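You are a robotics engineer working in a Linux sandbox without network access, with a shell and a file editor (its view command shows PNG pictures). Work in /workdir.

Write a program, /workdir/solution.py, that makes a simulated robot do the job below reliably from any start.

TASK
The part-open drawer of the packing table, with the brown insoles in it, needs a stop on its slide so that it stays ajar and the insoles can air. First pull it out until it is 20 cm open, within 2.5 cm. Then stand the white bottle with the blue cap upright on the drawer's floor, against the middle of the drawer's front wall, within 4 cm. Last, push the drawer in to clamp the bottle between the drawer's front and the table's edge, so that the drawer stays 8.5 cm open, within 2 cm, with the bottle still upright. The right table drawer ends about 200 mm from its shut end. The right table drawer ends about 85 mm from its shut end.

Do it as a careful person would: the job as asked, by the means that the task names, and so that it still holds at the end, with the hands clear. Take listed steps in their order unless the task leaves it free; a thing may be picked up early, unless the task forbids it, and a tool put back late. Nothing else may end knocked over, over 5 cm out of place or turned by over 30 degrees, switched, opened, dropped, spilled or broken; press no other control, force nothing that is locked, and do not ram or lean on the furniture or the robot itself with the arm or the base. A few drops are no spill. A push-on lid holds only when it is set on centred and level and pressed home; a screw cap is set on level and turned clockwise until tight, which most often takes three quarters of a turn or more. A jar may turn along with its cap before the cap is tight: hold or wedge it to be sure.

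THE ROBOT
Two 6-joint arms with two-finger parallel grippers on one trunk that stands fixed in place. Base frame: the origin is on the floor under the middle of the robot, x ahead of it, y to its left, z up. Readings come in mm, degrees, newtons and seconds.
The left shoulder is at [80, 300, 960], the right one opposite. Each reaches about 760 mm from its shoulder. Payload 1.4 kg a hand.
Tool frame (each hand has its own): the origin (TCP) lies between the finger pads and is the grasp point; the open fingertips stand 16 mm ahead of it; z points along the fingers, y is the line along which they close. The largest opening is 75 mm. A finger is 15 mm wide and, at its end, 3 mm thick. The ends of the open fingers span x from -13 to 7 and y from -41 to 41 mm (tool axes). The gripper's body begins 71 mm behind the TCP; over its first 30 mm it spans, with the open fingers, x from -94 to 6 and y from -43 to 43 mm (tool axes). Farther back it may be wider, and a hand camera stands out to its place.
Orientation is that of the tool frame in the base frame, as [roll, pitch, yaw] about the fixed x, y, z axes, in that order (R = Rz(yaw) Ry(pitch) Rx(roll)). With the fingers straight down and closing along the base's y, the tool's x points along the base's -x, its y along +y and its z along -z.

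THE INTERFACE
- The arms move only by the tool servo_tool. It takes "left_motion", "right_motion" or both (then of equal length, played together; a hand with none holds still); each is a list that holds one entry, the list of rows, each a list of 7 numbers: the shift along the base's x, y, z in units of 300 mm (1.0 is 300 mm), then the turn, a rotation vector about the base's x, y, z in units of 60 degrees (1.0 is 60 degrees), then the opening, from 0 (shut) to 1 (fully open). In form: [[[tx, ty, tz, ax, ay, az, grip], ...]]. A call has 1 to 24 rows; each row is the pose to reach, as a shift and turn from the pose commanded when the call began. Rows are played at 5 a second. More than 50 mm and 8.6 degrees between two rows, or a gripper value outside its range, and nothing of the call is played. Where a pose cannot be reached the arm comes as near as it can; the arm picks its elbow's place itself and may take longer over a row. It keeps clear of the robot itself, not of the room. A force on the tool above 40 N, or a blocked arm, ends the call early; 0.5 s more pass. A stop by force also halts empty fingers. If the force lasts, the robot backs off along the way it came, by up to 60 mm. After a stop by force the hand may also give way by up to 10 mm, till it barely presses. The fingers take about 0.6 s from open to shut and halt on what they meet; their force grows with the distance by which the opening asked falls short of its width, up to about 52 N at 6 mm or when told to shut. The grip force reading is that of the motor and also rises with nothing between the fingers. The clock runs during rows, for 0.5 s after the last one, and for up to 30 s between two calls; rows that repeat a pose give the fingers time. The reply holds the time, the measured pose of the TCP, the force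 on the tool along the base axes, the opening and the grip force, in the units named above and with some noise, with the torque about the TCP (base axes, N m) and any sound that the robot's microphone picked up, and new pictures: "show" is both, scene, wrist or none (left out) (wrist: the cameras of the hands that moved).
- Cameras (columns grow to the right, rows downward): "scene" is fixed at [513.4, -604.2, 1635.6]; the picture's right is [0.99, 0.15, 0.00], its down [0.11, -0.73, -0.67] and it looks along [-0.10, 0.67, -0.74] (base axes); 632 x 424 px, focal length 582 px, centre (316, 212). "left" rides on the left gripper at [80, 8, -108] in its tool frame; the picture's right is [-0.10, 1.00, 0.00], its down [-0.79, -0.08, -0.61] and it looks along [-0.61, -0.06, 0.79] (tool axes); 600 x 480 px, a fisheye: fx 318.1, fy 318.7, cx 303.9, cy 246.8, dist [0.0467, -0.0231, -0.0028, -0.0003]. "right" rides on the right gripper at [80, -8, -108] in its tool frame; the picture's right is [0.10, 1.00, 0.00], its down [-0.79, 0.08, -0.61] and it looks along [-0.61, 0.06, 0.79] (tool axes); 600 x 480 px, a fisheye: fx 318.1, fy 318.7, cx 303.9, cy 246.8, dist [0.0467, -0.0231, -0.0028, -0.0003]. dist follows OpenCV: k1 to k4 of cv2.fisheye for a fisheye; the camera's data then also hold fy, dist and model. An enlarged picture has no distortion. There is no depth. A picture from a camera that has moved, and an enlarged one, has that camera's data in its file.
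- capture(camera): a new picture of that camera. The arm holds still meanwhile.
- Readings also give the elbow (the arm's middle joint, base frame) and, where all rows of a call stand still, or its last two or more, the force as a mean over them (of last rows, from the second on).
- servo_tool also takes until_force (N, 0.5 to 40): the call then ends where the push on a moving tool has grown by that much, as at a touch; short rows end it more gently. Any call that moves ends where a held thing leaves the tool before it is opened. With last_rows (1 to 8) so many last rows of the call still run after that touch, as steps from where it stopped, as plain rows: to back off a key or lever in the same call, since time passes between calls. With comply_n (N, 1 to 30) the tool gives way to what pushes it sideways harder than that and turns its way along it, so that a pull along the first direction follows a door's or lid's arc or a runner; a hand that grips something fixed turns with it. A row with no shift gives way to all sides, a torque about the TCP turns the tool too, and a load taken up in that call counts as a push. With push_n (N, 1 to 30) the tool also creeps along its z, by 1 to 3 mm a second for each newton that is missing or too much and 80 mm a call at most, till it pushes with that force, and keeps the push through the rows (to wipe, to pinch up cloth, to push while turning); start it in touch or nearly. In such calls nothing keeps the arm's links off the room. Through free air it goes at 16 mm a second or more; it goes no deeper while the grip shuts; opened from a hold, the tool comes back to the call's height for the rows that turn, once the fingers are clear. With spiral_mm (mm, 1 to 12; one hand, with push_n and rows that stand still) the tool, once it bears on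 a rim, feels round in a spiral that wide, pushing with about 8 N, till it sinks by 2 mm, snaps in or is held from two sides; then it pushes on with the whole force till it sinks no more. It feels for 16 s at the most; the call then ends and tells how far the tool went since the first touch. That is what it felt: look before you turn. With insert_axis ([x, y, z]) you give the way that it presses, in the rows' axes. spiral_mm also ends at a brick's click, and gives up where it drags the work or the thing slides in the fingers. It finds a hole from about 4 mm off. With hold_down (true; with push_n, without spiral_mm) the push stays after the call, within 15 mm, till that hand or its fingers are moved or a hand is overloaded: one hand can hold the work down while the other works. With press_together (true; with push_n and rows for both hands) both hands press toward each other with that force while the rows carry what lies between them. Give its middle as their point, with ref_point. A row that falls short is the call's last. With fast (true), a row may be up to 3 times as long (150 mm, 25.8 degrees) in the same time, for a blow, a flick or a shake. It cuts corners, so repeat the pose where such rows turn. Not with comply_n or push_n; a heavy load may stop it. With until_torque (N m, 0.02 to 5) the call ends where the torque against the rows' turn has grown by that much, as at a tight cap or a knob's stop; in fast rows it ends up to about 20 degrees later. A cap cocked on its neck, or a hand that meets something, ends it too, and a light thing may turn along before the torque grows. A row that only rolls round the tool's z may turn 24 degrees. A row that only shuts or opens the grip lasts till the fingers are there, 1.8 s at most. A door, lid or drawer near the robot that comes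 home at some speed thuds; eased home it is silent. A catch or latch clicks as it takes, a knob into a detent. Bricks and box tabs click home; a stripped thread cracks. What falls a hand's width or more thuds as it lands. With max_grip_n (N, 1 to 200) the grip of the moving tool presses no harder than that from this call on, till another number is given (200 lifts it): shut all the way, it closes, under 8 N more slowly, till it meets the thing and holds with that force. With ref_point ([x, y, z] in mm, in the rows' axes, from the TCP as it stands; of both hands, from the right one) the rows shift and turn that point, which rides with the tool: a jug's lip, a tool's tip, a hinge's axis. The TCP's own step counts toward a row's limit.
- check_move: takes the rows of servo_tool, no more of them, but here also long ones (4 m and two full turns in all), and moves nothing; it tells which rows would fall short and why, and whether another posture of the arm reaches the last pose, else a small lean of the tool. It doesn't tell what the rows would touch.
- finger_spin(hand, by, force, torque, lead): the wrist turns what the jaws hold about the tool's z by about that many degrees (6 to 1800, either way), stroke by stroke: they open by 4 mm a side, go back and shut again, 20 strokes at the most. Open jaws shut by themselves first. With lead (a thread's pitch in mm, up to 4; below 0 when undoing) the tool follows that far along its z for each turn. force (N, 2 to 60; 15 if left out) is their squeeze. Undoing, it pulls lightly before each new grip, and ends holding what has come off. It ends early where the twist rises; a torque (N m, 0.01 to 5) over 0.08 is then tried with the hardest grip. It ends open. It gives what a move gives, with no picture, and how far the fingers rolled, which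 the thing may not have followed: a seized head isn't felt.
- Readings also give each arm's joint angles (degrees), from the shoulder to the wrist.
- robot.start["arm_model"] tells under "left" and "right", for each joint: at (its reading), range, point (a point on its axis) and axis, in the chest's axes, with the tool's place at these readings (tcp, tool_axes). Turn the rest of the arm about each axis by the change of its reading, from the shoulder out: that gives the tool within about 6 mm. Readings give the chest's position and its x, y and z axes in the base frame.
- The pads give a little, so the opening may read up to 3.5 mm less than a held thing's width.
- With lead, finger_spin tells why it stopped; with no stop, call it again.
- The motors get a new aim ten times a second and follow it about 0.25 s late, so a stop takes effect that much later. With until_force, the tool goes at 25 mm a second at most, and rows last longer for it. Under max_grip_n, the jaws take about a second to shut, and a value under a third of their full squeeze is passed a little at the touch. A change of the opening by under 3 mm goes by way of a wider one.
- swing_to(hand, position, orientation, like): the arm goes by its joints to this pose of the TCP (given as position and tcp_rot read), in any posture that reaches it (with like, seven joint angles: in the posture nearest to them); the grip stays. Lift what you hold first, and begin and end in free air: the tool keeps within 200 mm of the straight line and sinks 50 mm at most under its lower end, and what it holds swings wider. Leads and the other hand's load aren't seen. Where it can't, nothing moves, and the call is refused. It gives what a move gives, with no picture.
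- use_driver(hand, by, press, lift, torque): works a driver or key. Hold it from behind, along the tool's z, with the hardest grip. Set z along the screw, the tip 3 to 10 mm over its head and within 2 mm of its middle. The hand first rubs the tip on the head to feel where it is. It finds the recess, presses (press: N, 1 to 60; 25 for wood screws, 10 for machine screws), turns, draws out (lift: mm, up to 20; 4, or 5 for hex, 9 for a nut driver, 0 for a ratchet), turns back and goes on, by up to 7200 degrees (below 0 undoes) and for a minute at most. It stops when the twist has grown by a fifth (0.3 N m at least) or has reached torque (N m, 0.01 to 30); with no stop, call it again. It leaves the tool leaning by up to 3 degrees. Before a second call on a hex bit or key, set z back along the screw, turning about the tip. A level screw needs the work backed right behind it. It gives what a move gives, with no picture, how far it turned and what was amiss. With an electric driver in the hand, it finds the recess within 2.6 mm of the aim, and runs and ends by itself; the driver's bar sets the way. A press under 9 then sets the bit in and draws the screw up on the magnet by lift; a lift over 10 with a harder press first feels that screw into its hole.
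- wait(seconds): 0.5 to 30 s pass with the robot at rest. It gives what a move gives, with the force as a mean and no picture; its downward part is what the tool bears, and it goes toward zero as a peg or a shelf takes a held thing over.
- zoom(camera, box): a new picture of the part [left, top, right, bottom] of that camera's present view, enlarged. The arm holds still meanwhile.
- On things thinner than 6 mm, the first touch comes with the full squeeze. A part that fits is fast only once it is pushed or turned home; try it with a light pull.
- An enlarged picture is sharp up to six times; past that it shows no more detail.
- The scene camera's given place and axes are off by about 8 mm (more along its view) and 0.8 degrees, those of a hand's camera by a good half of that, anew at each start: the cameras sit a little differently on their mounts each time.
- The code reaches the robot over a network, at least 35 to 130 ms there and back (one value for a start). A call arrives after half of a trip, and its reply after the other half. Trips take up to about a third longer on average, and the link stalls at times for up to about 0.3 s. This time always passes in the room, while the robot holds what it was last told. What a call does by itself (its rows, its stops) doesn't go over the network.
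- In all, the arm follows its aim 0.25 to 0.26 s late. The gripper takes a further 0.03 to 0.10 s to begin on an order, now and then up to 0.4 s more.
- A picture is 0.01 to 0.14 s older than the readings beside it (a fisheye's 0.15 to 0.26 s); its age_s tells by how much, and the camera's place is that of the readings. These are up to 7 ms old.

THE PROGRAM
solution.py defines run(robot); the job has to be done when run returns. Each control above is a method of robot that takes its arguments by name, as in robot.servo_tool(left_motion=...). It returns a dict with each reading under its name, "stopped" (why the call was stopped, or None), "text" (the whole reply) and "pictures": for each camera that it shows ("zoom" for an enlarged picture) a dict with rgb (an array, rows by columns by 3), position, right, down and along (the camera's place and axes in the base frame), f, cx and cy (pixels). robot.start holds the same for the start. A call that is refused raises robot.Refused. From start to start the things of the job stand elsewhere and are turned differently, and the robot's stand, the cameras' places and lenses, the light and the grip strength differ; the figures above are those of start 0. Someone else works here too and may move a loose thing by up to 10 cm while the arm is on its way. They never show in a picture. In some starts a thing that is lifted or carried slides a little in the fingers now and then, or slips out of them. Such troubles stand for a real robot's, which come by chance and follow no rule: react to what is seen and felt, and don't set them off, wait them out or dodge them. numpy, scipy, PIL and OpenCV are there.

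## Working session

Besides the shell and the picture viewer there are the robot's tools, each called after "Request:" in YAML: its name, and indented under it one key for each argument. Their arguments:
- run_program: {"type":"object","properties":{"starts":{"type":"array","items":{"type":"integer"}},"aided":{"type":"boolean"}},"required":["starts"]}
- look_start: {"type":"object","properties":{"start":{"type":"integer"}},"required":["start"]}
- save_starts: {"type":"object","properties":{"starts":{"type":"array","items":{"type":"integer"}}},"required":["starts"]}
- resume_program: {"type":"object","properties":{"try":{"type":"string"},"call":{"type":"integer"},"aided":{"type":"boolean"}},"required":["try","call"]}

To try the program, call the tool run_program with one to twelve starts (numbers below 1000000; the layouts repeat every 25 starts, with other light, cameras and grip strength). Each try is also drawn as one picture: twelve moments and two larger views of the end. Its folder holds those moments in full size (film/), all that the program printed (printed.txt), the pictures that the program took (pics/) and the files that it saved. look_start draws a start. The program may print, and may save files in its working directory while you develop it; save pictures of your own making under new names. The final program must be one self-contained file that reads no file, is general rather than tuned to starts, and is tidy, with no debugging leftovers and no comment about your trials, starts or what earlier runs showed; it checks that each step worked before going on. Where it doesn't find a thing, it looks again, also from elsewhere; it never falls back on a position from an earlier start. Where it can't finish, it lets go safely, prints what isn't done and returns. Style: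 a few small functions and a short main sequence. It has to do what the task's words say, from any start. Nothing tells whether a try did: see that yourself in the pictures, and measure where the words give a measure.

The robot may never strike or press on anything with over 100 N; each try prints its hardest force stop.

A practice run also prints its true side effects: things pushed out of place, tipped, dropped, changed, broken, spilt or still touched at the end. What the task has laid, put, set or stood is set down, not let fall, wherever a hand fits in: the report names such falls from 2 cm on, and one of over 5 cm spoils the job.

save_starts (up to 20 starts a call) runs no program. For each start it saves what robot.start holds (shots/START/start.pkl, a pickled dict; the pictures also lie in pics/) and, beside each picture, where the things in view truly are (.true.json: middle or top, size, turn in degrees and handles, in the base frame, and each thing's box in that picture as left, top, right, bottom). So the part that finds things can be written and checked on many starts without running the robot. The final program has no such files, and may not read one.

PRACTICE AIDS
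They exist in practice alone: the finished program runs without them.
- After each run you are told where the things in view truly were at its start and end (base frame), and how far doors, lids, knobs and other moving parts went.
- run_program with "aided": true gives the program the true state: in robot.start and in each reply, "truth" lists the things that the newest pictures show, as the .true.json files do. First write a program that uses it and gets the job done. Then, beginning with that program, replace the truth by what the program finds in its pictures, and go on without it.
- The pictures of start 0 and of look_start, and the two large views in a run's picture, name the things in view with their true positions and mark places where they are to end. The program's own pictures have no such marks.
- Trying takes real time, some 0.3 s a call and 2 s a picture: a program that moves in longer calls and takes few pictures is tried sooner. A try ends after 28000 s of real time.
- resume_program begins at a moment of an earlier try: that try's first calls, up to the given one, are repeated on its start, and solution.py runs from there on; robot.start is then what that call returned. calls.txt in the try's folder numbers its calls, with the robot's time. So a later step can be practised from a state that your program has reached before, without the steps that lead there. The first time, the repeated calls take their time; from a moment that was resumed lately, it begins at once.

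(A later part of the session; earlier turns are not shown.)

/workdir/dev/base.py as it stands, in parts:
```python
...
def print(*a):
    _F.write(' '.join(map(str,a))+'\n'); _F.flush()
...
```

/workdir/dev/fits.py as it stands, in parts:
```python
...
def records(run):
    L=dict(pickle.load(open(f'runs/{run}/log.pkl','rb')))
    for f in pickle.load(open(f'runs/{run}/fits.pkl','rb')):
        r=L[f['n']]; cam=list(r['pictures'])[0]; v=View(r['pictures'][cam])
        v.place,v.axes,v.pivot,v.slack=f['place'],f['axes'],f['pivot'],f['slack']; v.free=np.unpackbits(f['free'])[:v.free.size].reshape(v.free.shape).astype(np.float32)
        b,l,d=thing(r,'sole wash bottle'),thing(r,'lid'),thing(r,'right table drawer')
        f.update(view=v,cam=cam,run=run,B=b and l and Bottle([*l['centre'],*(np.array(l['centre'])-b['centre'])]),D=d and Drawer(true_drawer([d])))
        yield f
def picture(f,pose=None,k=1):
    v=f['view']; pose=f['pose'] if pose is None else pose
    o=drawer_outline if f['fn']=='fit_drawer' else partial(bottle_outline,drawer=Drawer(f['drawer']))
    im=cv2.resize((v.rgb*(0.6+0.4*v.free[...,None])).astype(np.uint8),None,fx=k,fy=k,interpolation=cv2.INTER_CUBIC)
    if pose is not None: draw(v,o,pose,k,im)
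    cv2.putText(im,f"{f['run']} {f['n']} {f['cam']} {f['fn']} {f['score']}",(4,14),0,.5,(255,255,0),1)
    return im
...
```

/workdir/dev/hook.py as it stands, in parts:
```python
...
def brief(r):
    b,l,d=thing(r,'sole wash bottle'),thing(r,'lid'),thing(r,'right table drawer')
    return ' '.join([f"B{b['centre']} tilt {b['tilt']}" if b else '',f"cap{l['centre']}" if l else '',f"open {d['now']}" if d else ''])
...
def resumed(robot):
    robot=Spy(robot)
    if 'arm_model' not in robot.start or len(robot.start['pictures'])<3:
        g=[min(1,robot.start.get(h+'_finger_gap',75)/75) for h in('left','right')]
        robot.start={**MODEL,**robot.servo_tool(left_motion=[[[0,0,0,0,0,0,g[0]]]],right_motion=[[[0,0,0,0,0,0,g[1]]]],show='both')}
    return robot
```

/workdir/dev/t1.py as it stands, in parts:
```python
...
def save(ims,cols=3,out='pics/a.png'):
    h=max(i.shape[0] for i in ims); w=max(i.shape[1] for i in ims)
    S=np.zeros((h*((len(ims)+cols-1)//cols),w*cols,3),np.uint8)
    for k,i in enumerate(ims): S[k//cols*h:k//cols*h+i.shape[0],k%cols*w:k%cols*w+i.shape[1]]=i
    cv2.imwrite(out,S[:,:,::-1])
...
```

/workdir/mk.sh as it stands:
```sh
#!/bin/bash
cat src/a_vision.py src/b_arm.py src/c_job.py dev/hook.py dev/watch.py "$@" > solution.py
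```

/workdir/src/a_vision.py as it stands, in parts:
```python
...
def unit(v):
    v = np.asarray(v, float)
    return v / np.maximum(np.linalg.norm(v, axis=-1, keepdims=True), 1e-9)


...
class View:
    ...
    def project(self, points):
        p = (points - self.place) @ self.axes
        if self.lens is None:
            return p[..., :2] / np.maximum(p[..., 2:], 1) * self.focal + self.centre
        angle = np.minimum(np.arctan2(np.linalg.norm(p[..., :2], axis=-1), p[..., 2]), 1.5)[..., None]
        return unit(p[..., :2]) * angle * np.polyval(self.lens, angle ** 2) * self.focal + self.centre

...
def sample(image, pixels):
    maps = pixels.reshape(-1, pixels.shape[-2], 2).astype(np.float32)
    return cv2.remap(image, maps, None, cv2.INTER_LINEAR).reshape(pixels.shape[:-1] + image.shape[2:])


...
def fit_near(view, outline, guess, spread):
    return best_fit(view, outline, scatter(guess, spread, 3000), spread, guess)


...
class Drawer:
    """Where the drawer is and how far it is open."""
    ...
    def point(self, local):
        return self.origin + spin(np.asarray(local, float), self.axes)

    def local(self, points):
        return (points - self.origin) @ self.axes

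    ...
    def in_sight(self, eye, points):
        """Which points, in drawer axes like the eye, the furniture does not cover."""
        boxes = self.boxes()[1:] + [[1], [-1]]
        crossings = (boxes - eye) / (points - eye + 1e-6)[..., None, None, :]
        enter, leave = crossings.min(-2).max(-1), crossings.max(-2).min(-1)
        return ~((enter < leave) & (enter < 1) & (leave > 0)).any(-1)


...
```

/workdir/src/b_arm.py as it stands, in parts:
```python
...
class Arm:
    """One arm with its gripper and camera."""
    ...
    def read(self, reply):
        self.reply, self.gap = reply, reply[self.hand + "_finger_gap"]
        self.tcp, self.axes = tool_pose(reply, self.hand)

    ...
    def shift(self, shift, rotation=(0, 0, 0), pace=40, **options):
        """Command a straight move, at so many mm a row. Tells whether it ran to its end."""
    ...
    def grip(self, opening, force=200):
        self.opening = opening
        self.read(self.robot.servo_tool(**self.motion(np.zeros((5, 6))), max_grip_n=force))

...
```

View /workdir/pics/a.png

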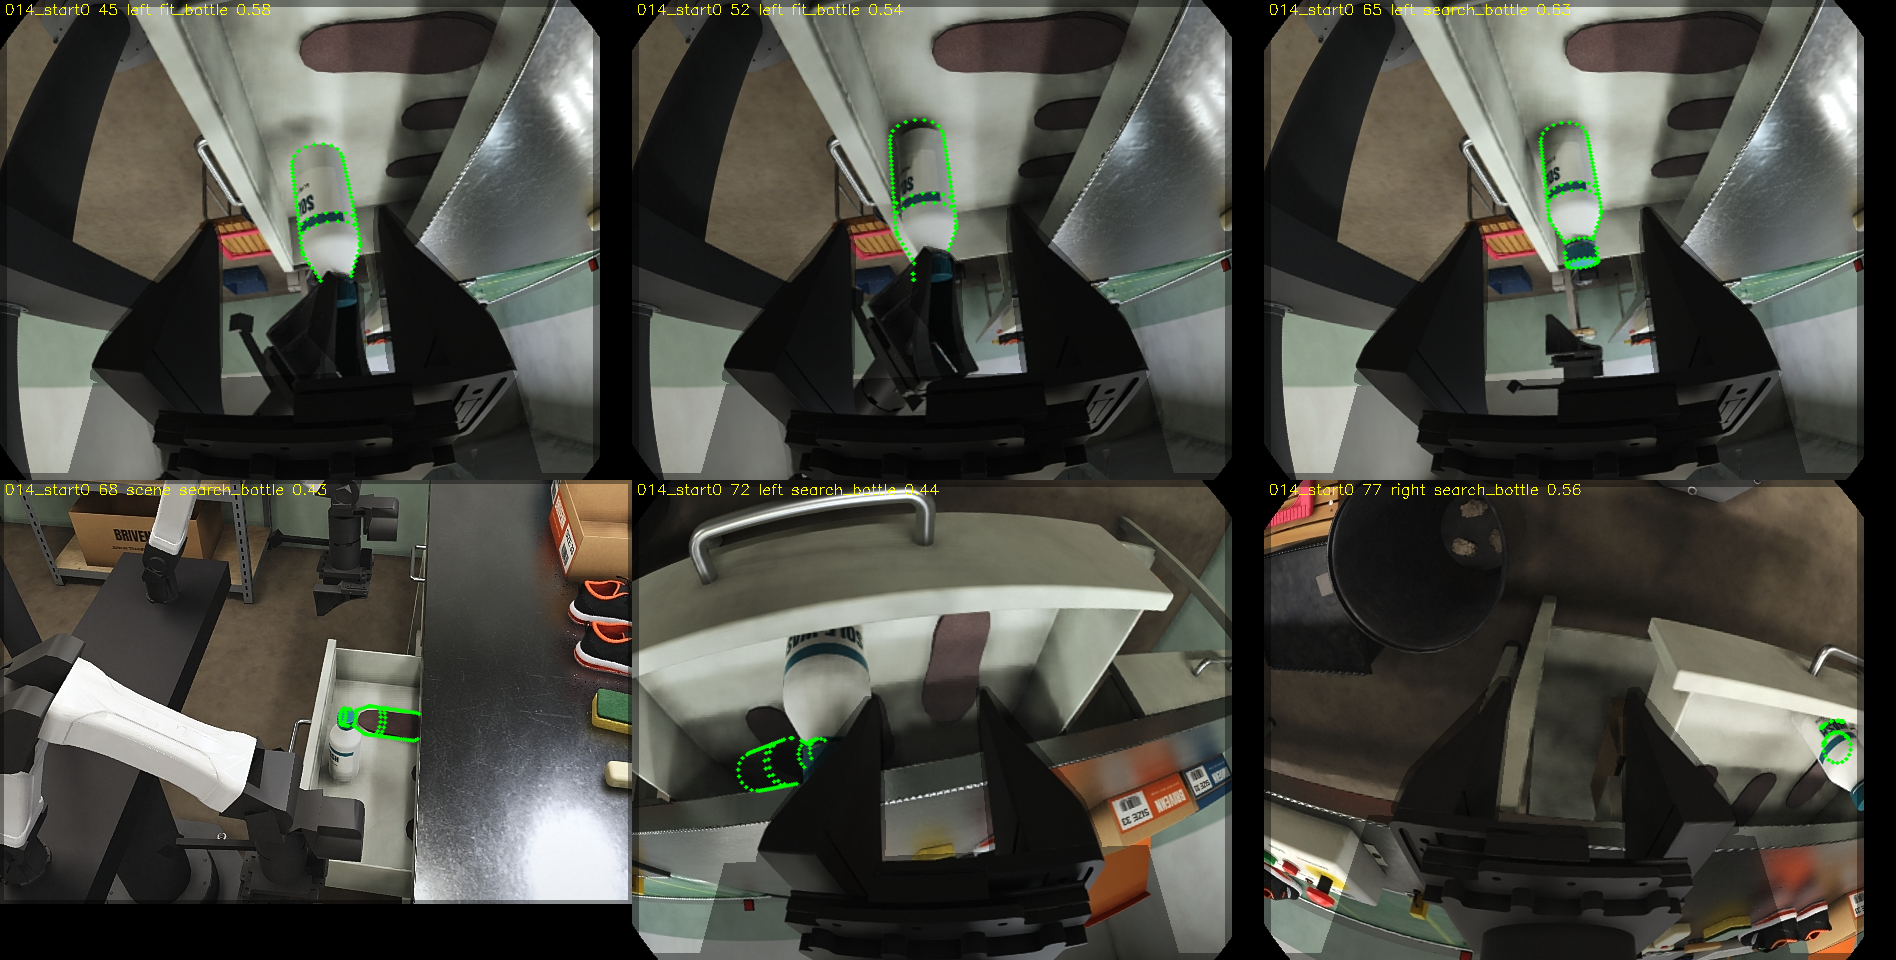

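```bash
cd /workdir && cat > dev/e7.py <<'E'
def run(robot):
    robot=resumed(robot); R=Arm(robot,'right'); R.opening=0
    def st(d,rot=(0,0,0),**k):
        p=R.tcp; q=np.array(R.reply['right_joint angles']); R.shift(np.array(d,float),np.array(rot,float),**k)
        print(d,k or '','->',R.tcp-p,'z',R.tcp[2],'dq',np.array(R.reply['right_joint angles'])-q,'F',R.reply['right_ft_force'],R.reply['stopped'] or '')
    for i in range(7): st([0,0,10])
    st([0,0,0]); st([0,0,0])
    for i in range(4): st([-8,-3,0])
    for i in range(3): st([0,0,5])
    for i in range(4): st([0,0,-5])
    print(brief(robot.capture(camera='scene')))
    p=R.tcp
    r=robot.servo_tool(right_motion=[[[0,0,0,0,0,0,0]]*15],push_n=1,insert_axis=[0,0,-1]); R.read(r); print(r['text'][:900]); print(R.tcp-p)
    print(brief(robot.capture(camera='scene')))
    p=R.tcp; R.grip(1); print(R.tcp-p,brief(robot.capture(camera='scene')))
E
./mk.sh dev/e7.py; grep -n "" runs/014_start0/calls.txt | sed -n 34,38p | cut -c1-150; grep -n -E "stopped|>>" runs/014_start3/trace.txt | head -30 | cut -c1-260
```

```text
34:34 47.4 s servo_tool
35:35 49.4 s servo_tool
36:36 50.2 s servo_tool
37:37 51.0 s servo_tool
38:38 51.8 s servo_tool
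7:>> slide 200.0 10
27:>> find_bottle
31:>> best_pose 75.0
33:>> close_in
39:>> best_pose 75.0
56:>> carry_in
57:>> best_pose 30.9
66:>> set_down
93:62 L t 91.1 4 d [-3.1  2.6 -7.3] [0. 0. 0.] -> [513.0, 65.4, 873.9] [-174.2, 81.9, 161.6] F [-1.9, 1.9, 2.6] gap 30.3 54.7 stopped in row 4 (left hand): the arm was blocked; the commanded pose is now the measured one
94:>> let_go
104:>> find_bottle
108:>> best_pose 46.5
110:>> close_in
117:>> best_pose 75.0
134:>> carry_in
135:>> best_pose 30.3
140:>> set_down
170:>> let_go
171:110 L t 165.3 5 d [0. 0. 0.] [0. 0. 0.] -> [500.3, 79.9, 822.1] [-179.2, 52.0, 156.7] F [0.1, 0.4, -0.1] gap 60.0 0.0 stopped in row 2 (left hand): the force on the tool passed its limit at 40 N (the readings are from after the stop); the commanded pose is
180:>> find_bottle
184:>> best_pose 46.5
186:>> close_in
192:>> best_pose 75.0
209:>> carry_in
210:>> best_pose 30.3
215:>> set_down
245:>> let_go
246:156 L t 235.6 5 d [0. 0. 0.] [0. 0. 0.] -> [502.3, 85.5, 820.4] [-177.4, 51.6, 156.5] F [0.7, 0.1, 1.2] gap 60.0 0.1 stopped in row 1 (left hand): the force on the tool passed its limit at 40 N (the readings are from after the stop); the commanded pose is 
254:>> find_bottle
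258:>> best_pose 46.5
```

Request:
resume_program:
  try: "014_start0"
  call: 35
  aided: true

```text
start 0: the program ran to its end; ended at 76 s after 26 calls; force stops 0; side effects: wash bottle tipped; wash bottle was dropped, not set down; sole wash bottle was let fall 15 cm into its place; picture: runs/015_start0/film.png
truly, at the start (base frame, mm): right table drawer middle [609.0, 30.0, 732.0], slid to 140.0 (shut 0.0, open 340.0); sole wash bottle middle [639.0, -18.0, 919.0], turned -101.0 degrees; right insole middle [645.0, 149.0, 709.0], turned -92.0 degrees; right insole middle [651.0, 151.0, 706.0], turned -89.0 degrees; lid middle [639.0, -18.0, 993.0], turned -101.0 degrees; emergency stop button middle [679.0, -572.0, 929.0], slid to 0.0 (shut 0.0, open 8.0); red stop button middle [679.0, -638.0, 912.0], slid to -0.0 (shut 0.0, open 4.0)
truly, at the end (base frame, mm): right table drawer middle [550.0, 30.0, 732.0], slid to 199.3 (shut 0.0, open 340.0); sole wash bottle middle [495.0, -43.0, 770.0], turned -95.0 degrees; inside of the right drawer top [624.0, 30.0, 704.0], turned -90.0 degrees; lid middle [434.0, -43.0, 814.0], turned -95.0 degrees; left insole middle [693.0, -79.0, 706.0], turned -90.0 degrees; right insole middle [586.0, 149.0, 709.0], turned -92.0 degrees; right insole middle [592.0, 151.0, 706.0], turned -89.0 degrees; left insole middle [699.0, 39.0, 706.0], turned -90.0 degrees; sponge middle [940.0, 110.0, 856.0]; needle detector middle [988.0, -20.0, 857.0], turned -90.0 degrees
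truly, parts that move: right table drawer slides from 0 (shut) to 340 (open) mm: 140 at the start, 140 to 199.3 on the way, 199.3 at the end; emergency stop button slides from 0 (shut) to 8 (open) mm: 0 at the start, 0 to 0 on the way, 0 at the end; red stop button slides from 0 (shut) to 4 (open) mm: -0 at the start, -0 to -0 on the way, -0 at the end; small right shoe strap turns from 0 (shut) to 47 (open) degrees: 22 at the start, 22 to 22 on the way, 22 at the end; small right shoe tongue turns from 0 (shut) to -55 (open) degrees: -50 at the start, -50 to -50 on the way, -50 at the end; detector power button slides from 0 (shut) to 3 (open) mm: -0 at the start, -0 to -0 on the way, -0 at the end
9.9 dq [0.  0.3 0.  0.  1.4 0.  0. ] F [-3.8, -0.6, 1.8] 
[0, 0, 10]  -> [ -4.3  -2.1 -14.2] z 995.7 dq [0.  0.7 0.  0.5 1.4 0.  0. ] F [-3.6, -1.0, -1.1] 
[0, 0, 0]  -> [0.7 0.7 1.7] z 997.4 dq [ 0.   0.2  0.  -0.6  0.   0.   0. ] F [-2.4, -1.2, -1.5] 
[0, 0, 0]  -> [0. 0. 0.] z 997.4 dq [0. 0. 0. 0. 0. 0. 0.] F [-1.7, -1.6, -1.1] 
[-8, -3, 0]  -> [-12.1  -5.4 -28.4] z 969.0 dq [ 0.1 -6.8  0.  17.8 -7.   0.1  0. ] F [15.5, 6.9, 0.3] 
[-8, -3, 0]  -> [-3.3 -0.9 12.5] z 981.5 dq [ 0.  -5.2  0.   8.1 -5.1 -0.1  0. ] F [7.4, 2.7, -0.6] 
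[-8, -3, 0]  -> [-7.7 -3.5 -0.3] z 981.2 dq [ 0.1 -3.6  0.   6.6 -3.1  0.1  0. ] F [7.9, 3.5, 0.1] 
[-8, -3, 0]  -> [-8.3 -3.7  0. ] z 981.2 dq [ 0.  -3.2  0.   5.5 -2.3  0.1  0. ] F [8.2, 3.6, 1.3] 
[0, 0, 5]  -> [-0.3 -0.5  0.1] z 981.3 dq [ 0.   0.1  0.  -0.3  0.4  0.   0. ] F [-0.1, -0.6, -4.7] 
[0, 0, 5]  -> [-0.4 -0.2  7.1] z 988.4 dq [ 0.   0.1  0.  -1.8  1.7  0.   0. ] F [-1.8, -1.3, -5.4] 
[0, 0, 5]  -> [ 0.2 -0.3 10. ] z 998.4 dq [ 0.   0.2  0.  -2.4  1.8  0.   0. ] F [-1.1, -1.9, -4.1] 
[0, 0, -5]  -> [ 0.1  0.1 -2.1] z 996.3 dq [ 0.  -0.1  0.   0.7 -0.5  0.   0. ] F [2.9, 1.9, -0.6] 
[0, 0, -5]  -> [-0.6 -0.1 -7.2] z 989.1 dq [ 0.  -0.2  0.   1.7 -1.2  0.   0. ] F [5.0, 2.3, -0.9] 
[0, 0, -5]  -> [-0.3  0.2 -7.5] z 981.6 dq [ 0.  -0.1  0.   1.9 -1.5  0.   0. ] F [6.7, 3.7, -0.2] 
[0, 0, -5]  -> [ 1.4  0.8 -0.5] z 981.1 dq [ 0.  -0.4  0.   1.2 -1.6  0.   0. ] F [6.7, 3.0, -0.6] 
B[595.0, -42.0, 920.0] tilt 4 cap[598.0, -38.0, 995.0] open 199.2
time: 73.2
left_position: [396.4, 298.7, 891.7]
left_tcp_rot: [-179.6, -1.0, -179.9]
left_ft_force: [-1.7, 0.1, -0.1]
left_mean force: [-2.08, 0.0, -0.23]
left_wrist_torque: [0.02, -0.02, 0.01]
left_finger_gap: 41.4
left_grip_force: 0.1
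left_joint angles: [0.0, 27.2, 0.0, 91.2, 62.6, 89.6, 0.1]
left_elbow: [201.1, 300.0, 1194.9]
right_position: [601.1, -42.0, 979.8]
right_tcp_rot: [-180.0, 48.3, -159.8]
right_ft_force: [5.3, 2.9, 1.7]
right_mean force: [8.41, 4.04, 2.35]
right_wrist_torque: [0.02, 0.16, 0.06]
right_finger_gap: 30.8
right_grip_force: 48.4
right_joint angles: [26.5, 42.4, 0.0, 57.4, 32.0, 94.6, 4.2]
right_elbow: [237.0, -211.9, 1155.1]
right joints allow a turn about the tool's z of: [110.0, -120.0]
chest position: [-0.1, -0.1, 959.8]
chest axes: [[1.0, 0.0, 0.0], [0.0, 1.0, 0.0], [0.0, 0.0, 1.0]]
[ 3.1  1.8 -1.3]
B[600.0, -40.0, 920.0] tilt 3 cap[601.0, -36.0, 994.0] open 199.2
[ 0.2 -0.9 -0.6] B[495.0, -43.0, 770.0] tilt 54 cap[434.0, -43.0, 814.0] open 199.3
```

```bash
cd /workdir && head -9 runs/015_start0/printed.txt; sed -n 34,93p runs/014_start3/trace.txt | cut -c1-200 | grep -v capture
```

```text
[0, 0, 10]  -> [-4.2 -1.4  0.8] z 981.3 dq [-0.1 -0.7  0.   0.5  1.  -0.4  0.1] F [-4.3, -1.6, -1.9] 
[0, 0, 10]  -> [0.  0.  0.2] z 981.5 dq [0. 0. 0. 0. 0. 0. 0.] F [-1.6, -1.0, -2.4] 
[0, 0, 10]  -> [-5.  -2.6 -0.4] z 981.1 dq [ 0.   0.5  0.  -1.6  2.6  0.   0. ] F [-6.7, -3.4, -2.7] 
[0, 0, 10]  -> [ 2.5  0.9 16.6] z 997.7 dq [ 0.  -0.4  0.  -2.   0.1  0.  -0.1] F [-5.1, -2.0, -0.9] 
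[0, 0, 10]  -> [ 1.   0.3 19.5] z 1017.2 dq [ 0.  -0.7  0.  -1.9  0.3  0.   0. ] F [-4.5, -2.1, 1.4] 
[0, 0, 10]  -> [-3.8 -1.8 -7.3] z 1009.9 dq [0.  0.3 0.  0.  1.4 0.  0. ] F [-3.8, -0.6, 1.8] 
[0, 0, 10]  -> [ -4.3  -2.1 -14.2] z 995.7 dq [0.  0.7 0.  0.5 1.4 0.  0. ] F [-3.6, -1.0, -1.1] 
[0, 0, 0]  -> [0.7 0.7 1.7] z 997.4 dq [ 0.   0.2  0.  -0.6  0.   0.   0. ] F [-2.4, -1.2, -1.5] 
[0, 0, 0]  -> [0. 0. 0.] z 997.4 dq [0. 0. 0. 0. 0. 0. 0.] F [-1.7, -1.6, -1.1] 
22 L t 34.4 11 d [ 195.7 -247.8  155.9] [-12.8 -68.7 -17.8] -> [595.4, 55.6, 1042.0] [-178.3, 69.5, 161.6] F [-3.8, 2.0, -1.5] gap 75.0 0.1 
23 L t 35.4 2 d [-1.7 -4.8 -1.3] [ 0.4 -0.7 -0. ] -> [596.1, 49.3, 1045.4] [-179.4, 70.8, 160.6] F [-2.5, 2.0, 0.1] gap 75.0 0.0 
   drawer 0.45 None err None fix [ 5.9  0.9 -0.9] 0.6 s
   fit_bottle 0.67 cap [218.6 -57.8 312.7] foot [218.4 -68.8 160.1] tilt 4 | true cap [225. -57. 289.] foot [225. -57. 136.] abs err [-7.8 -6.9 27. ] 0.8 s
>> best_pose 75.0
   pose ('left', 'yaw', -20, 'dip', 20, 'y_z', np.float64(0.0), 'room', 130) 0.5 s
25 L t 38.3 2 d [ 8.8 -1.3  5.8] [ 0.5  0.7 -0. ] -> [604.6, 47.9, 1048.0] [179.7, 70.0, 159.7] F [-7.9, 4.2, -2.6] gap 75.0 0.1 
26 L t 39.3 2 d [0.3 0.1 3.2] [-0.1  0.   0. ] -> [603.8, 46.2, 1051.5] [179.6, 69.9, 159.5] F [-4.8, 3.8, -3.2] gap 75.0 0.1 
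   fit_bottle 0.67 cap [219.2 -56.5 313.3] foot [220.5 -68.7 160.8] tilt 5 | true cap [225. -57. 289.] foot [225. -57. 136.] abs err [-7.2 -5.6 27.6] 0.8 s
28 L t 41.6 4 d [ 50.2 -14.5 -18.5] [-0.2 -0.   0.1] -> [653.1, 30.2, 1037.0] [179.7, 70.3, 159.9] F [-4.7, 2.5, -1.2] gap 75.0 0.1 
29 L t 42.6 2 d [ 0.9  1.5 -4. ] [ 0.   0.3 -0.2] -> [653.5, 31.2, 1033.3] [-179.8, 69.8, 160.0] F [-6.4, 3.6, -1.8] gap 75.0 0.2 
   fit_bottle 0.72 cap [218.8 -55.  309.9] foot [221.6 -67.5 157.4] tilt 5 | true cap [225. -57. 289.] foot [225. -57. 136.] abs err [-7.6 -4.1 24.2] 0.8 s
31 L t 44.9 4 d [ 39.9 -12.5 -19.1] [-0.  -0.2  0.2] -> [693.3, 18.9, 1010.9] [179.8, 70.4, 159.8] F [-10.1, 4.4, -2.2] gap 75.0 0.0 
32 L t 45.9 2 d [ 0.1 -0.2  3.3] [0.1 0.4 0. ] -> [694.0, 18.8, 1015.0] [-180.0, 70.2, 160.0] F [-8.2, 3.6, -1.8] gap 75.0 0.0 
   fit_bottle 0.72 cap [218.9 -55.9 308.5] foot [223.8 -69.1 156.1] tilt 5 | true cap [225. -57. 289.] foot [225. -57. 136.] abs err [-7.5 -5.  22.7] 0.8 s
34 L t 47.8 2 d [-0.4 -1.  -2.3] [0.1 0.2 0. ] -> [694.3, 18.7, 1014.6] [179.9, 70.0, 159.9] F [-3.0, 1.0, 0.2] gap 75.0 0.0 
35 L t 48.8 2 d [-0.7 -0.9 -1.9] [-0.  0.  0.] -> [694.2, 18.4, 1013.5] [179.9, 69.9, 159.9] F [-6.1, 3.0, -0.4] gap 75.0 0.1 
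36 L t 50.8 5 d [0. 0. 0.] [0. 0. 0.] -> [693.9, 17.9, 1012.3] [-179.7, 69.5, 160.2] F [-6.1, 3.0, 0.2] gap 30.9 55.4 
>> carry_in
>> best_pose 30.9
   pose ('left', 'yaw', -25, 'dip', 20, 'y_z', np.float64(-0.0), 'room', 48) 0.0 s
37 L t 52.1 3 d [ 0.  0. 30.] [0. 0. 0.] -> [689.3, 19.5, 1016.6] [179.5, 66.0, 159.4] F [-16.7, 7.7, -6.4] gap 30.9 55.6 
38 L t 53.8 3 d [ 4.6 -1.6 25.7] [-1.5 -3.2  0.1] -> [696.4, 17.4, 1023.4] [179.6, 67.0, 159.6] F [9.9, -5.7, -1.3] gap 30.9 55.3 
39 L t 54.9 2 d [-2.5  0.5 18.9] [-1.1 -2.3 -0.1] -> [697.1, 17.1, 1032.7] [180.0, 68.6, 160.0] F [15.1, -7.0, 0.8] gap 30.6 55.2 
40 L t 57.5 10 d [-152.6   56.5    9.6] [-0.4 -0.8 -5.1] -> [542.1, 75.5, 1065.0] [-178.1, 71.0, 157.3] F [6.8, -3.4, 0.3] gap 30.6 54.6 
41 L t 58.7 3 d [  2.4  -1.9 -22.7] [ 1.1  1.2 -0.6] -> [541.0, 74.1, 1052.2] [-178.8, 71.0, 155.9] F [0.1, 0.4, 0.3] gap 30.6 55.2 
42 L t 59.7 2 d [ 3.5 -0.5 -9.9] [0.9 1.2 0.1] -> [542.8, 73.6, 1038.1] [180.0, 69.4, 154.6] F [-1.6, 0.3, -1.9] gap 30.6 54.9 
43 L t 61.9 8 d [   1.7   -0.  -135.8] [-0.1 -0.   0.3] -> [545.5, 74.1, 905.1] [-179.9, 69.0, 154.9] F [-0.4, -0.2, -0.3] gap 30.6 55.1 
>> set_down
44 R t 65.3 14 d [122.9 206.   28.1] [ 25.4 -24.8  87.6] -> [518.0, -100.3, 913.6] [-179.7, 31.7, -90.1] F [-8.8, -3.1, -1.5] gap 75.0 0.1 
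45 R t 66.4 2 d [ 1.9  3.8 -1.3] [0.3 0.3 0.4] -> [521.7, -96.0, 912.7] [-179.8, 32.0, -89.6] F [3.7, 0.5, 2.0] gap 75.0 0.0 
   drawer 0.6 [479.8  78.2 701.9   0.2 197.3] err [ 3.8 -1.8 -2.1  0.2 -0.1] fix [ 0.8  1.1 -3.5] 0.7 s
   fit_bottle 0.48 None | true cap [ 77.  -1. 185.] foot [77.  1. 32.] abs err None 0.9 s
47 L t 69.9 6 d [-20.7   4.2 -28.2] [0. 0. 0.] -> [525.0, 80.3, 877.4] [-180.0, 69.1, 154.6] F [1.6, 0.2, 0.1] gap 30.6 54.6 
48 L t 70.9 2 d [-0.2 -2.  -0.5] [0.  0.1 0.2] -> [524.1, 78.9, 877.0] [179.5, 69.0, 154.6] F [-0.4, 1.2, 0.3] gap 30.6 54.7 
   drawer 0.52 [468.7  78.2 700.3   0.2 193.7] err [-7.3 -1.8 -3.7  0.2 -3.7] fix [ 0.8  5.7 -3.6] 0.7 s
   fit_bottle 0.32 None | true cap [ 57.   6. 157.] foot [57.   8.1  4. ] abs err None 0.9 s
50 L t 74.2 5 d [-22.4  -0.6 -14.7] [0. 0. 0.] -> [511.3, 76.5, 874.4] [177.9, 72.1, 153.5] F [3.1, -0.9, -1.4] gap 30.6 54.9 
51 L t 75.4 3 d [ -9.6   1.8 -12.1] [ 0.9  3.  -0.4] -> [507.1, 76.0, 873.7] [179.8, 71.7, 155.0] F [3.7, 0.0, -0.3] gap 30.6 55.1 
52 L t 76.6 3 d [ -5.4   2.3 -11.4] [ 1.2  2.4 -0.1] -> [505.5, 75.6, 872.6] [179.7, 71.2, 154.7] F [1.4, -0.7, 0.9] gap 30.6 55.7 
   drawer 0.52 [467.4  75.8 700.5   0.2 193.4] err [-8.6 -4.2 -3.5  0.2 -4.1] fix [ 0.9  6.  -3.4] 0.6 s
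   fit_bottle 0.33 None | true cap [ 40.   4. 154.] foot [46.2  4.   1.1] abs err None 0.9 s
54 L t 79.7 4 d [ -8.1   0.3 -14.1] [0. 0. 0.] -> [502.0, 75.6, 872.2] [179.6, 72.7, 154.8] F [0.5, 1.2, 6.1] gap 30.6 54.7 
55 L t 80.9 3 d [ -4.6   0.3 -13.7] [ 0.6  1.4 -0.2] -> [503.6, 72.7, 870.9] [180.0, 74.1, 155.1] F [-0.6, 0.9, 7.7] gap 30.6 54.5 
56 L t 82.1 3 d [ -6.2   3.2 -12.4] [ 1.3  2.6 -0.1] -> [504.1, 72.2, 870.6] [-179.8, 73.9, 155.2] F [-1.4, 2.0, 8.5] gap 30.6 55.0 
   drawer 0.55 [467.2  73.5 700.3   0.2 193.4] err [-8.8 -6.5 -3.7  0.2 -4.1] fix [ 0.9  6.1 -3.3] 0.7 s
   fit_bottle 0.36 None | true cap [ 40.   1. 154.] foot [46.2  5.1  1.2] abs err None 0.9 s
58 L t 85.2 4 d [ -6.9   1.5 -17.3] [0. 0. 0.] -> [505.9, 69.2, 869.5] [-178.1, 77.2, 156.7] F [0.1, 2.1, 10.1] gap 30.3 55.1 
59 L t 86.6 4 d [ -8.7   4.5 -16.2] [1.7 2.8 0.1] -> [505.6, 68.2, 867.8] [-177.5, 77.3, 157.5] F [-2.0, 1.9, 13.3] gap 30.3 54.6 
60 L t 88.0 4 d [ -8.4   5.5 -14.5] [ 1.9  2.9 -0.1] -> [506.8, 66.5, 866.5] [-177.8, 77.3, 157.6] F [-2.2, 2.1, 14.0] gap 30.3 55.5 
61 L t 89.2 3 d [ 0.  0. -8.] [0. 0. 0.] -> [509.9, 63.9, 865.8] [-175.7, 78.5, 159.6] F [-2.9, 1.3, 16.0] gap 30.3 55.0 
62 L t 91.1 4 d [-3.1  2.6 -7.3] [0. 0. 0.] -> [513.0, 65.4, 873.9] [-174.2, 81.9, 161.6] F [-1.9, 1.9, 2.6] gap 30.3 54.7 stopped in row 4 (left hand): the arm was blocked; the commanded pose is now 
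```

```bash
cd /workdir && python dev/fits.py 014_start3 46d 46 49d 49 24d 24
```

```text
(no output)
```

View /workdir/pics/a.png

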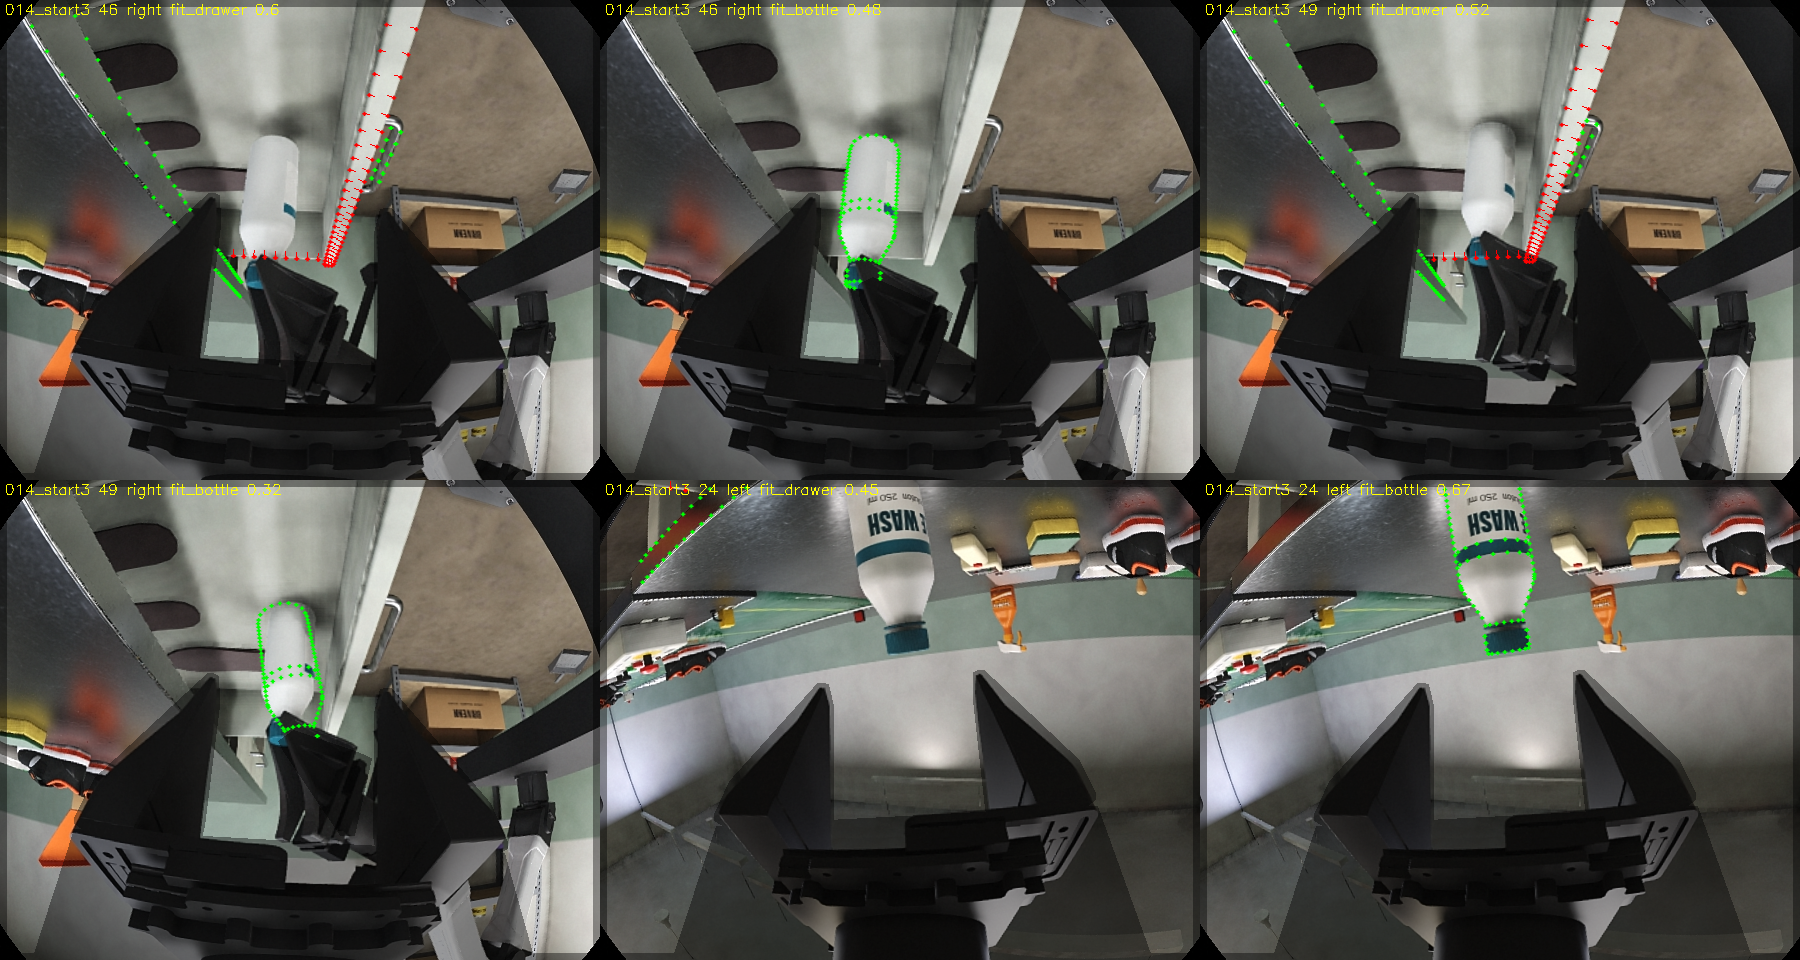

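```bash
cd /workdir && cat > dev/t13.py <<'E'
from fits import *
ims=[]
for run,ns in(('014_start3',(46,49)),('014_start0',(52,68))):
    F={f['n']:f for f in records(run)}
    for n in ns:
        v=F[n]['view']; I=cv2.GaussianBlur(v.image,(0,0),.6); m=I.mean(-1,keepdims=True)
        ims.append(np.clip(128+1200*(I-m)+60*(m-5),0,255).astype(np.uint8))
save(ims,2)
E
python dev/t13.py
```

```text
(no output)
```

View /workdir/pics/a.png

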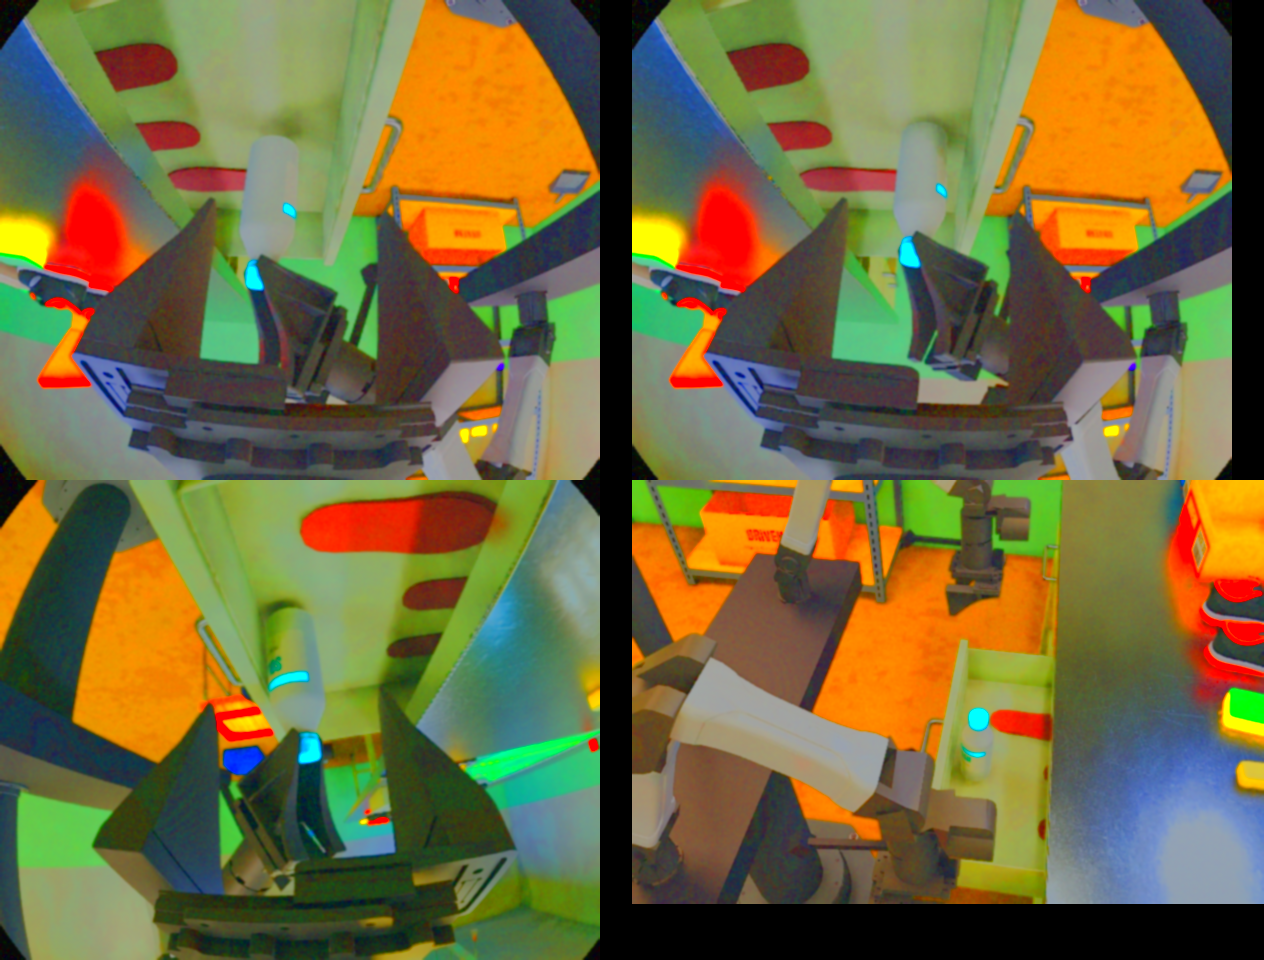

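```bash
cd /workdir && cat > dev/t14.py <<'E'
from fits import *
# colour statistics on the true bottle: fit near the truth, then sample
rows=[]
for run in('014_start0','014_start3'):
    seen=set()
    for f in records(run):
        if f['fn']=='fit_drawer' or not f['B'] or not f['D'] or f['n'] in seen: continue
        seen.add(f['n']); v=f['view']; D=Drawer(f['drawer']); B=f['B']
        g=np.r_[D.point(f['D'].local(B.cap)),B.axis]
        p,sc=fit_near(v,partial(bottle_outline,drawer=D),g,np.repeat([8,.04],3))
        a=unit(p[3:]); fa=unit(np.cross(np.cross(a,v.place-p[:3]),a))
        pts=p[:3]+a*np.array([[0],[-28],[-40],[-50],[-130]])+fa*np.array([[16],[19],[26],[28],[28]])
        px=v.project(pts); c=sample(v.image,px); ok=sample(v.free,px)*D.in_sight(D.local(v.place),D.local(pts))
        print(run[-2:],f['n'],f['cam'][0],round(sc,2),(p-g)[:3].round(),' '.join(f"[{np.exp(x[1])-20:3.0f} {100*(x[0]-x[1]):3.0f} {100*(x[2]-x[1]):3.0f}]" if o>.5 else '[     -     ]' for x,o in zip(c,ok)))
        if len(seen)>24: break
E
python dev/t14.py
```

```text
t0 20 s 0.78 [ 3. -5.  5.] [ 73 -70  11] [197   0  -3] [202   0  -3] [168   0  -6] [139   0  -5]
t0 23 r 0.69 [  0. -17. -13.] [ 79 -66   7] [241   2  -5] [240   2  -5] [200   2  -7] [     -     ]
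t0 26 r 0.75 [  1. -21. -10.] [ 76 -63   7] [245   2  -5] [247   2  -5] [208   2  -7] [     -     ]
t0 29 r 0.73 [  3. -20.  -7.] [ 55 -45   7] [228   2  -5] [235   2  -5] [199   2  -8] [     -     ]
t0 33 r 0.76 [  7. -19.  -5.] [ 65 -53   5] [221   2  -5] [220   2  -5] [198   2  -8] [     -     ]
t0 45 l 0.58 [-0. -4. -1.] [     -     ] [200  -2  -1] [201  -2  -1] [136  -1  -8] [134  -2 -10]
t0 49 l 0.53 [ 0. -5. -1.] [     -     ] [187  -2  -1] [189  -2  -1] [136  -2  -6] [127  -2  -9]
t0 52 l 0.52 [-0.  9.  8.] [     -     ] [176  -2  -2] [185  -2  -1] [138  -2  -5] [ 81  -3 -12]
t0 56 l 0.54 [0. 1. 6.] [     -     ] [186  -3  -1] [193  -2  -1] [146  -2  -6] [ 75  -4 -12]
t0 65 l 0.62 [ -1. -11.  -1.] [ 59 -59  11] [219  -2  -2] [215  -2  -1] [163  -2  -6] [111  -3 -11]
t0 68 s 0.45 [-1.  1.  1.] [ 67 -63  10] [196  -1  -3] [201  -0  -2] [175  -0  -5] [142  -0  -7]
t0 72 l 0.57 [-1. -0.  2.] [     -     ] [141  -1  -9] [155  -0  -7] [121  -0  -8] [     -     ]
t0 77 r 0.58 [-0. -1. -0.] [     -     ] [221   1  -4] [227   1  -5] [189   1  -7] [     -     ]
t0 78 s 0.45 [-1.  1.  1.] [ 66 -63  10] [195  -0  -2] [201  -0  -2] [175  -0  -5] [144  -0  -7]
t0 80 l 0.65 [-1.  1.  3.] [ 40 -47   5] [151  -1  -7] [150  -1  -7] [ 94  -1  -9] [     -     ]
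t0 84 l 0.66 [-5.  0. -2.] [ 39 -41   4] [174  -1  -6] [171  -1  -6] [121  -1  -8] [     -     ]
t0 87 l 0.68 [-4. -0. -2.] [ 35 -40   4] [159  -1  -7] [161  -1  -6] [126  -1  -8] [     -     ]
t0 89 l 0.73 [-2. -2. -0.] [ 34 -33   2] [140  -1  -8] [174  -1  -6] [135   0  -8] [     -     ]
t0 96 r 0.54 [-0. -8.  2.] [     -     ] [215   0  -4] [216   0  -4] [186   1  -7] [191   0  -6]
t0 100 r 0.51 [ 0. -7.  1.] [     -     ] [228   0  -4] [225   1  -4] [195   0  -6] [184   0  -7]
t0 104 r 0.49 [-0. -7.  1.] [     -     ] [230   0  -3] [236   0  -3] [202   0  -5] [178   0  -8]
t0 108 r 0.43 [ 0. -6.  0.] [     -     ] [221   0  -3] [227   0  -4] [201   0  -5] [140  -0  -9]
t0 119 r 0.55 [-0. -6.  2.] [ 75 -64   9] [255   0  -3] [255  -0  -1] [221   0  -5] [182   0  -8]
t0 122 s 0.45 [-0.  1.  1.] [ 58 -58  10] [191  -0  -3] [197  -0  -3] [158   0  -6] [ 98  -0  -8]
t0 124 l 0.66 [-2.  2.  4.] [ 46 -48   6] [163  -1  -6] [163  -1  -7] [ 99  -1  -9] [     -     ]
t3 21 s 0.74 [ 1. -2.  4.] [ 76 -77  13] [201   0  -3] [205   0  -3] [181   0  -3] [132  -1  -3]
t3 24 l 0.66 [-6. -1. 24.] [ 48 -43   9] [183   2  -3] [191   2  -3] [140   1  -7] [     -     ]
t3 27 l 0.66 [-5. -0. 24.] [ 43 -38   6] [191   2  -3] [189   2  -3] [166   1  -5] [     -     ]
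t3 30 l 0.71 [-5.  1. 21.] [ 48 -36   8] [212   2  -2] [233   2  -2] [200   1  -4] [     -     ]
t3 33 l 0.68 [-5.  1. 19.] [ 40 -34   4] [199   2  -2] [206   2  -2] [176   2  -4] [     -     ]
t3 46 r 0.48 [-1.  0.  1.] [ 33  -3  -2] [210  -1  -0] [215  -0  -0] [191  -1  -2] [202  -1  -1]
t3 49 r 0.42 [6. 1. 3.] [ 38  -1  -1] [227  -1  -1] [237  -1  -0] [211  -1  -1] [183  -2  -2]
t3 53 r 0.44 [7. 3. 4.] [ 42  -2   1] [228  -1  -1] [241  -1  -0] [211  -1  -1] [162  -1  -3]
t3 57 r 0.44 [7. 5. 4.] [ 37  -2  -3] [203  -1  -0] [217  -1  -0] [192  -1  -1] [144  -2  -3]
t3 67 r 0.48 [-1.  3.  1.] [ 74 -74  14] [212  -1  -0] [220  -1  -0] [190  -1  -1] [148  -2  -3]
t3 70 s 0.45 [0. 1. 1.] [ 72 -69  12] [203  -0  -2] [205  -0  -2] [180  -0  -3] [144  -1  -5]
t3 73 l 0.68 [-2.  3.  5.] [ 69 -64  11] [200   2  -2] [199   2  -3] [154   2  -4] [     -     ]
t3 76 l 0.64 [ 4.  2. 10.] [ 44 -46   6] [187   2  -3] [191   2  -2] [152   2  -4] [     -     ]
t3 79 l 0.65 [2. 0. 8.] [ 67 -56  10] [236   2  -2] [231   2  -2] [174   2  -3] [     -     ]
t3 81 l 0.67 [1. 1. 5.] [ 63 -58  11] [202   2  -2] [203   2  -2] [159   2  -4] [     -     ]
t3 92 r 0.5 [-1.  4.  0.] [ 32   0  -2] [205  -1  -1] [207  -1  -1] [188  -1  -1] [197  -1  -1]
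t3 96 r 0.47 [-1.  4.  1.] [ 38  -1  -1] [224  -1  -0] [236  -1  -0] [211  -1  -1] [179  -2  -2]
t3 100 r 0.41 [2. 0. 2.] [ 35  -1  -2] [219  -1   0] [227  -1  -0] [199  -1  -1] [140  -2  -3]
t3 104 r 0.45 [2. 3. 3.] [ 35   0  -1] [214  -1  -0] [228  -0   0] [199  -1  -1] [150  -2  -3]
t3 114 r 0.49 [-0.  4.  1.] [ 85 -75  15] [238  -1  -0] [246  -1  -0] [210  -1  -1] [160  -1  -3]
t3 117 s 0.46 [1. 1. 2.] [ 69 -66  14] [204  -0  -2] [202  -0  -2] [180  -0  -2] [144  -1  -5]
t3 119 l 0.63 [-1. -0.  4.] [ 72 -60  11] [223   2  -2] [214   2  -3] [154   1  -4] [     -     ]
t3 122 l 0.58 [ 4.  4. 18.] [ 50 -48   8] [201   2  -2] [199   2  -2] [163   2  -4] [     -     ]
t3 125 l 0.63 [ 4.  3. 15.] [ 61 -60  11] [213   2  -2] [211   2  -2] [159   2  -3] [     -     ]
t3 127 l 0.64 [ 3.  3. 13.] [ 65 -61  10] [203   2  -2] [199   2  -2] [159   2  -4] [     -     ]
```

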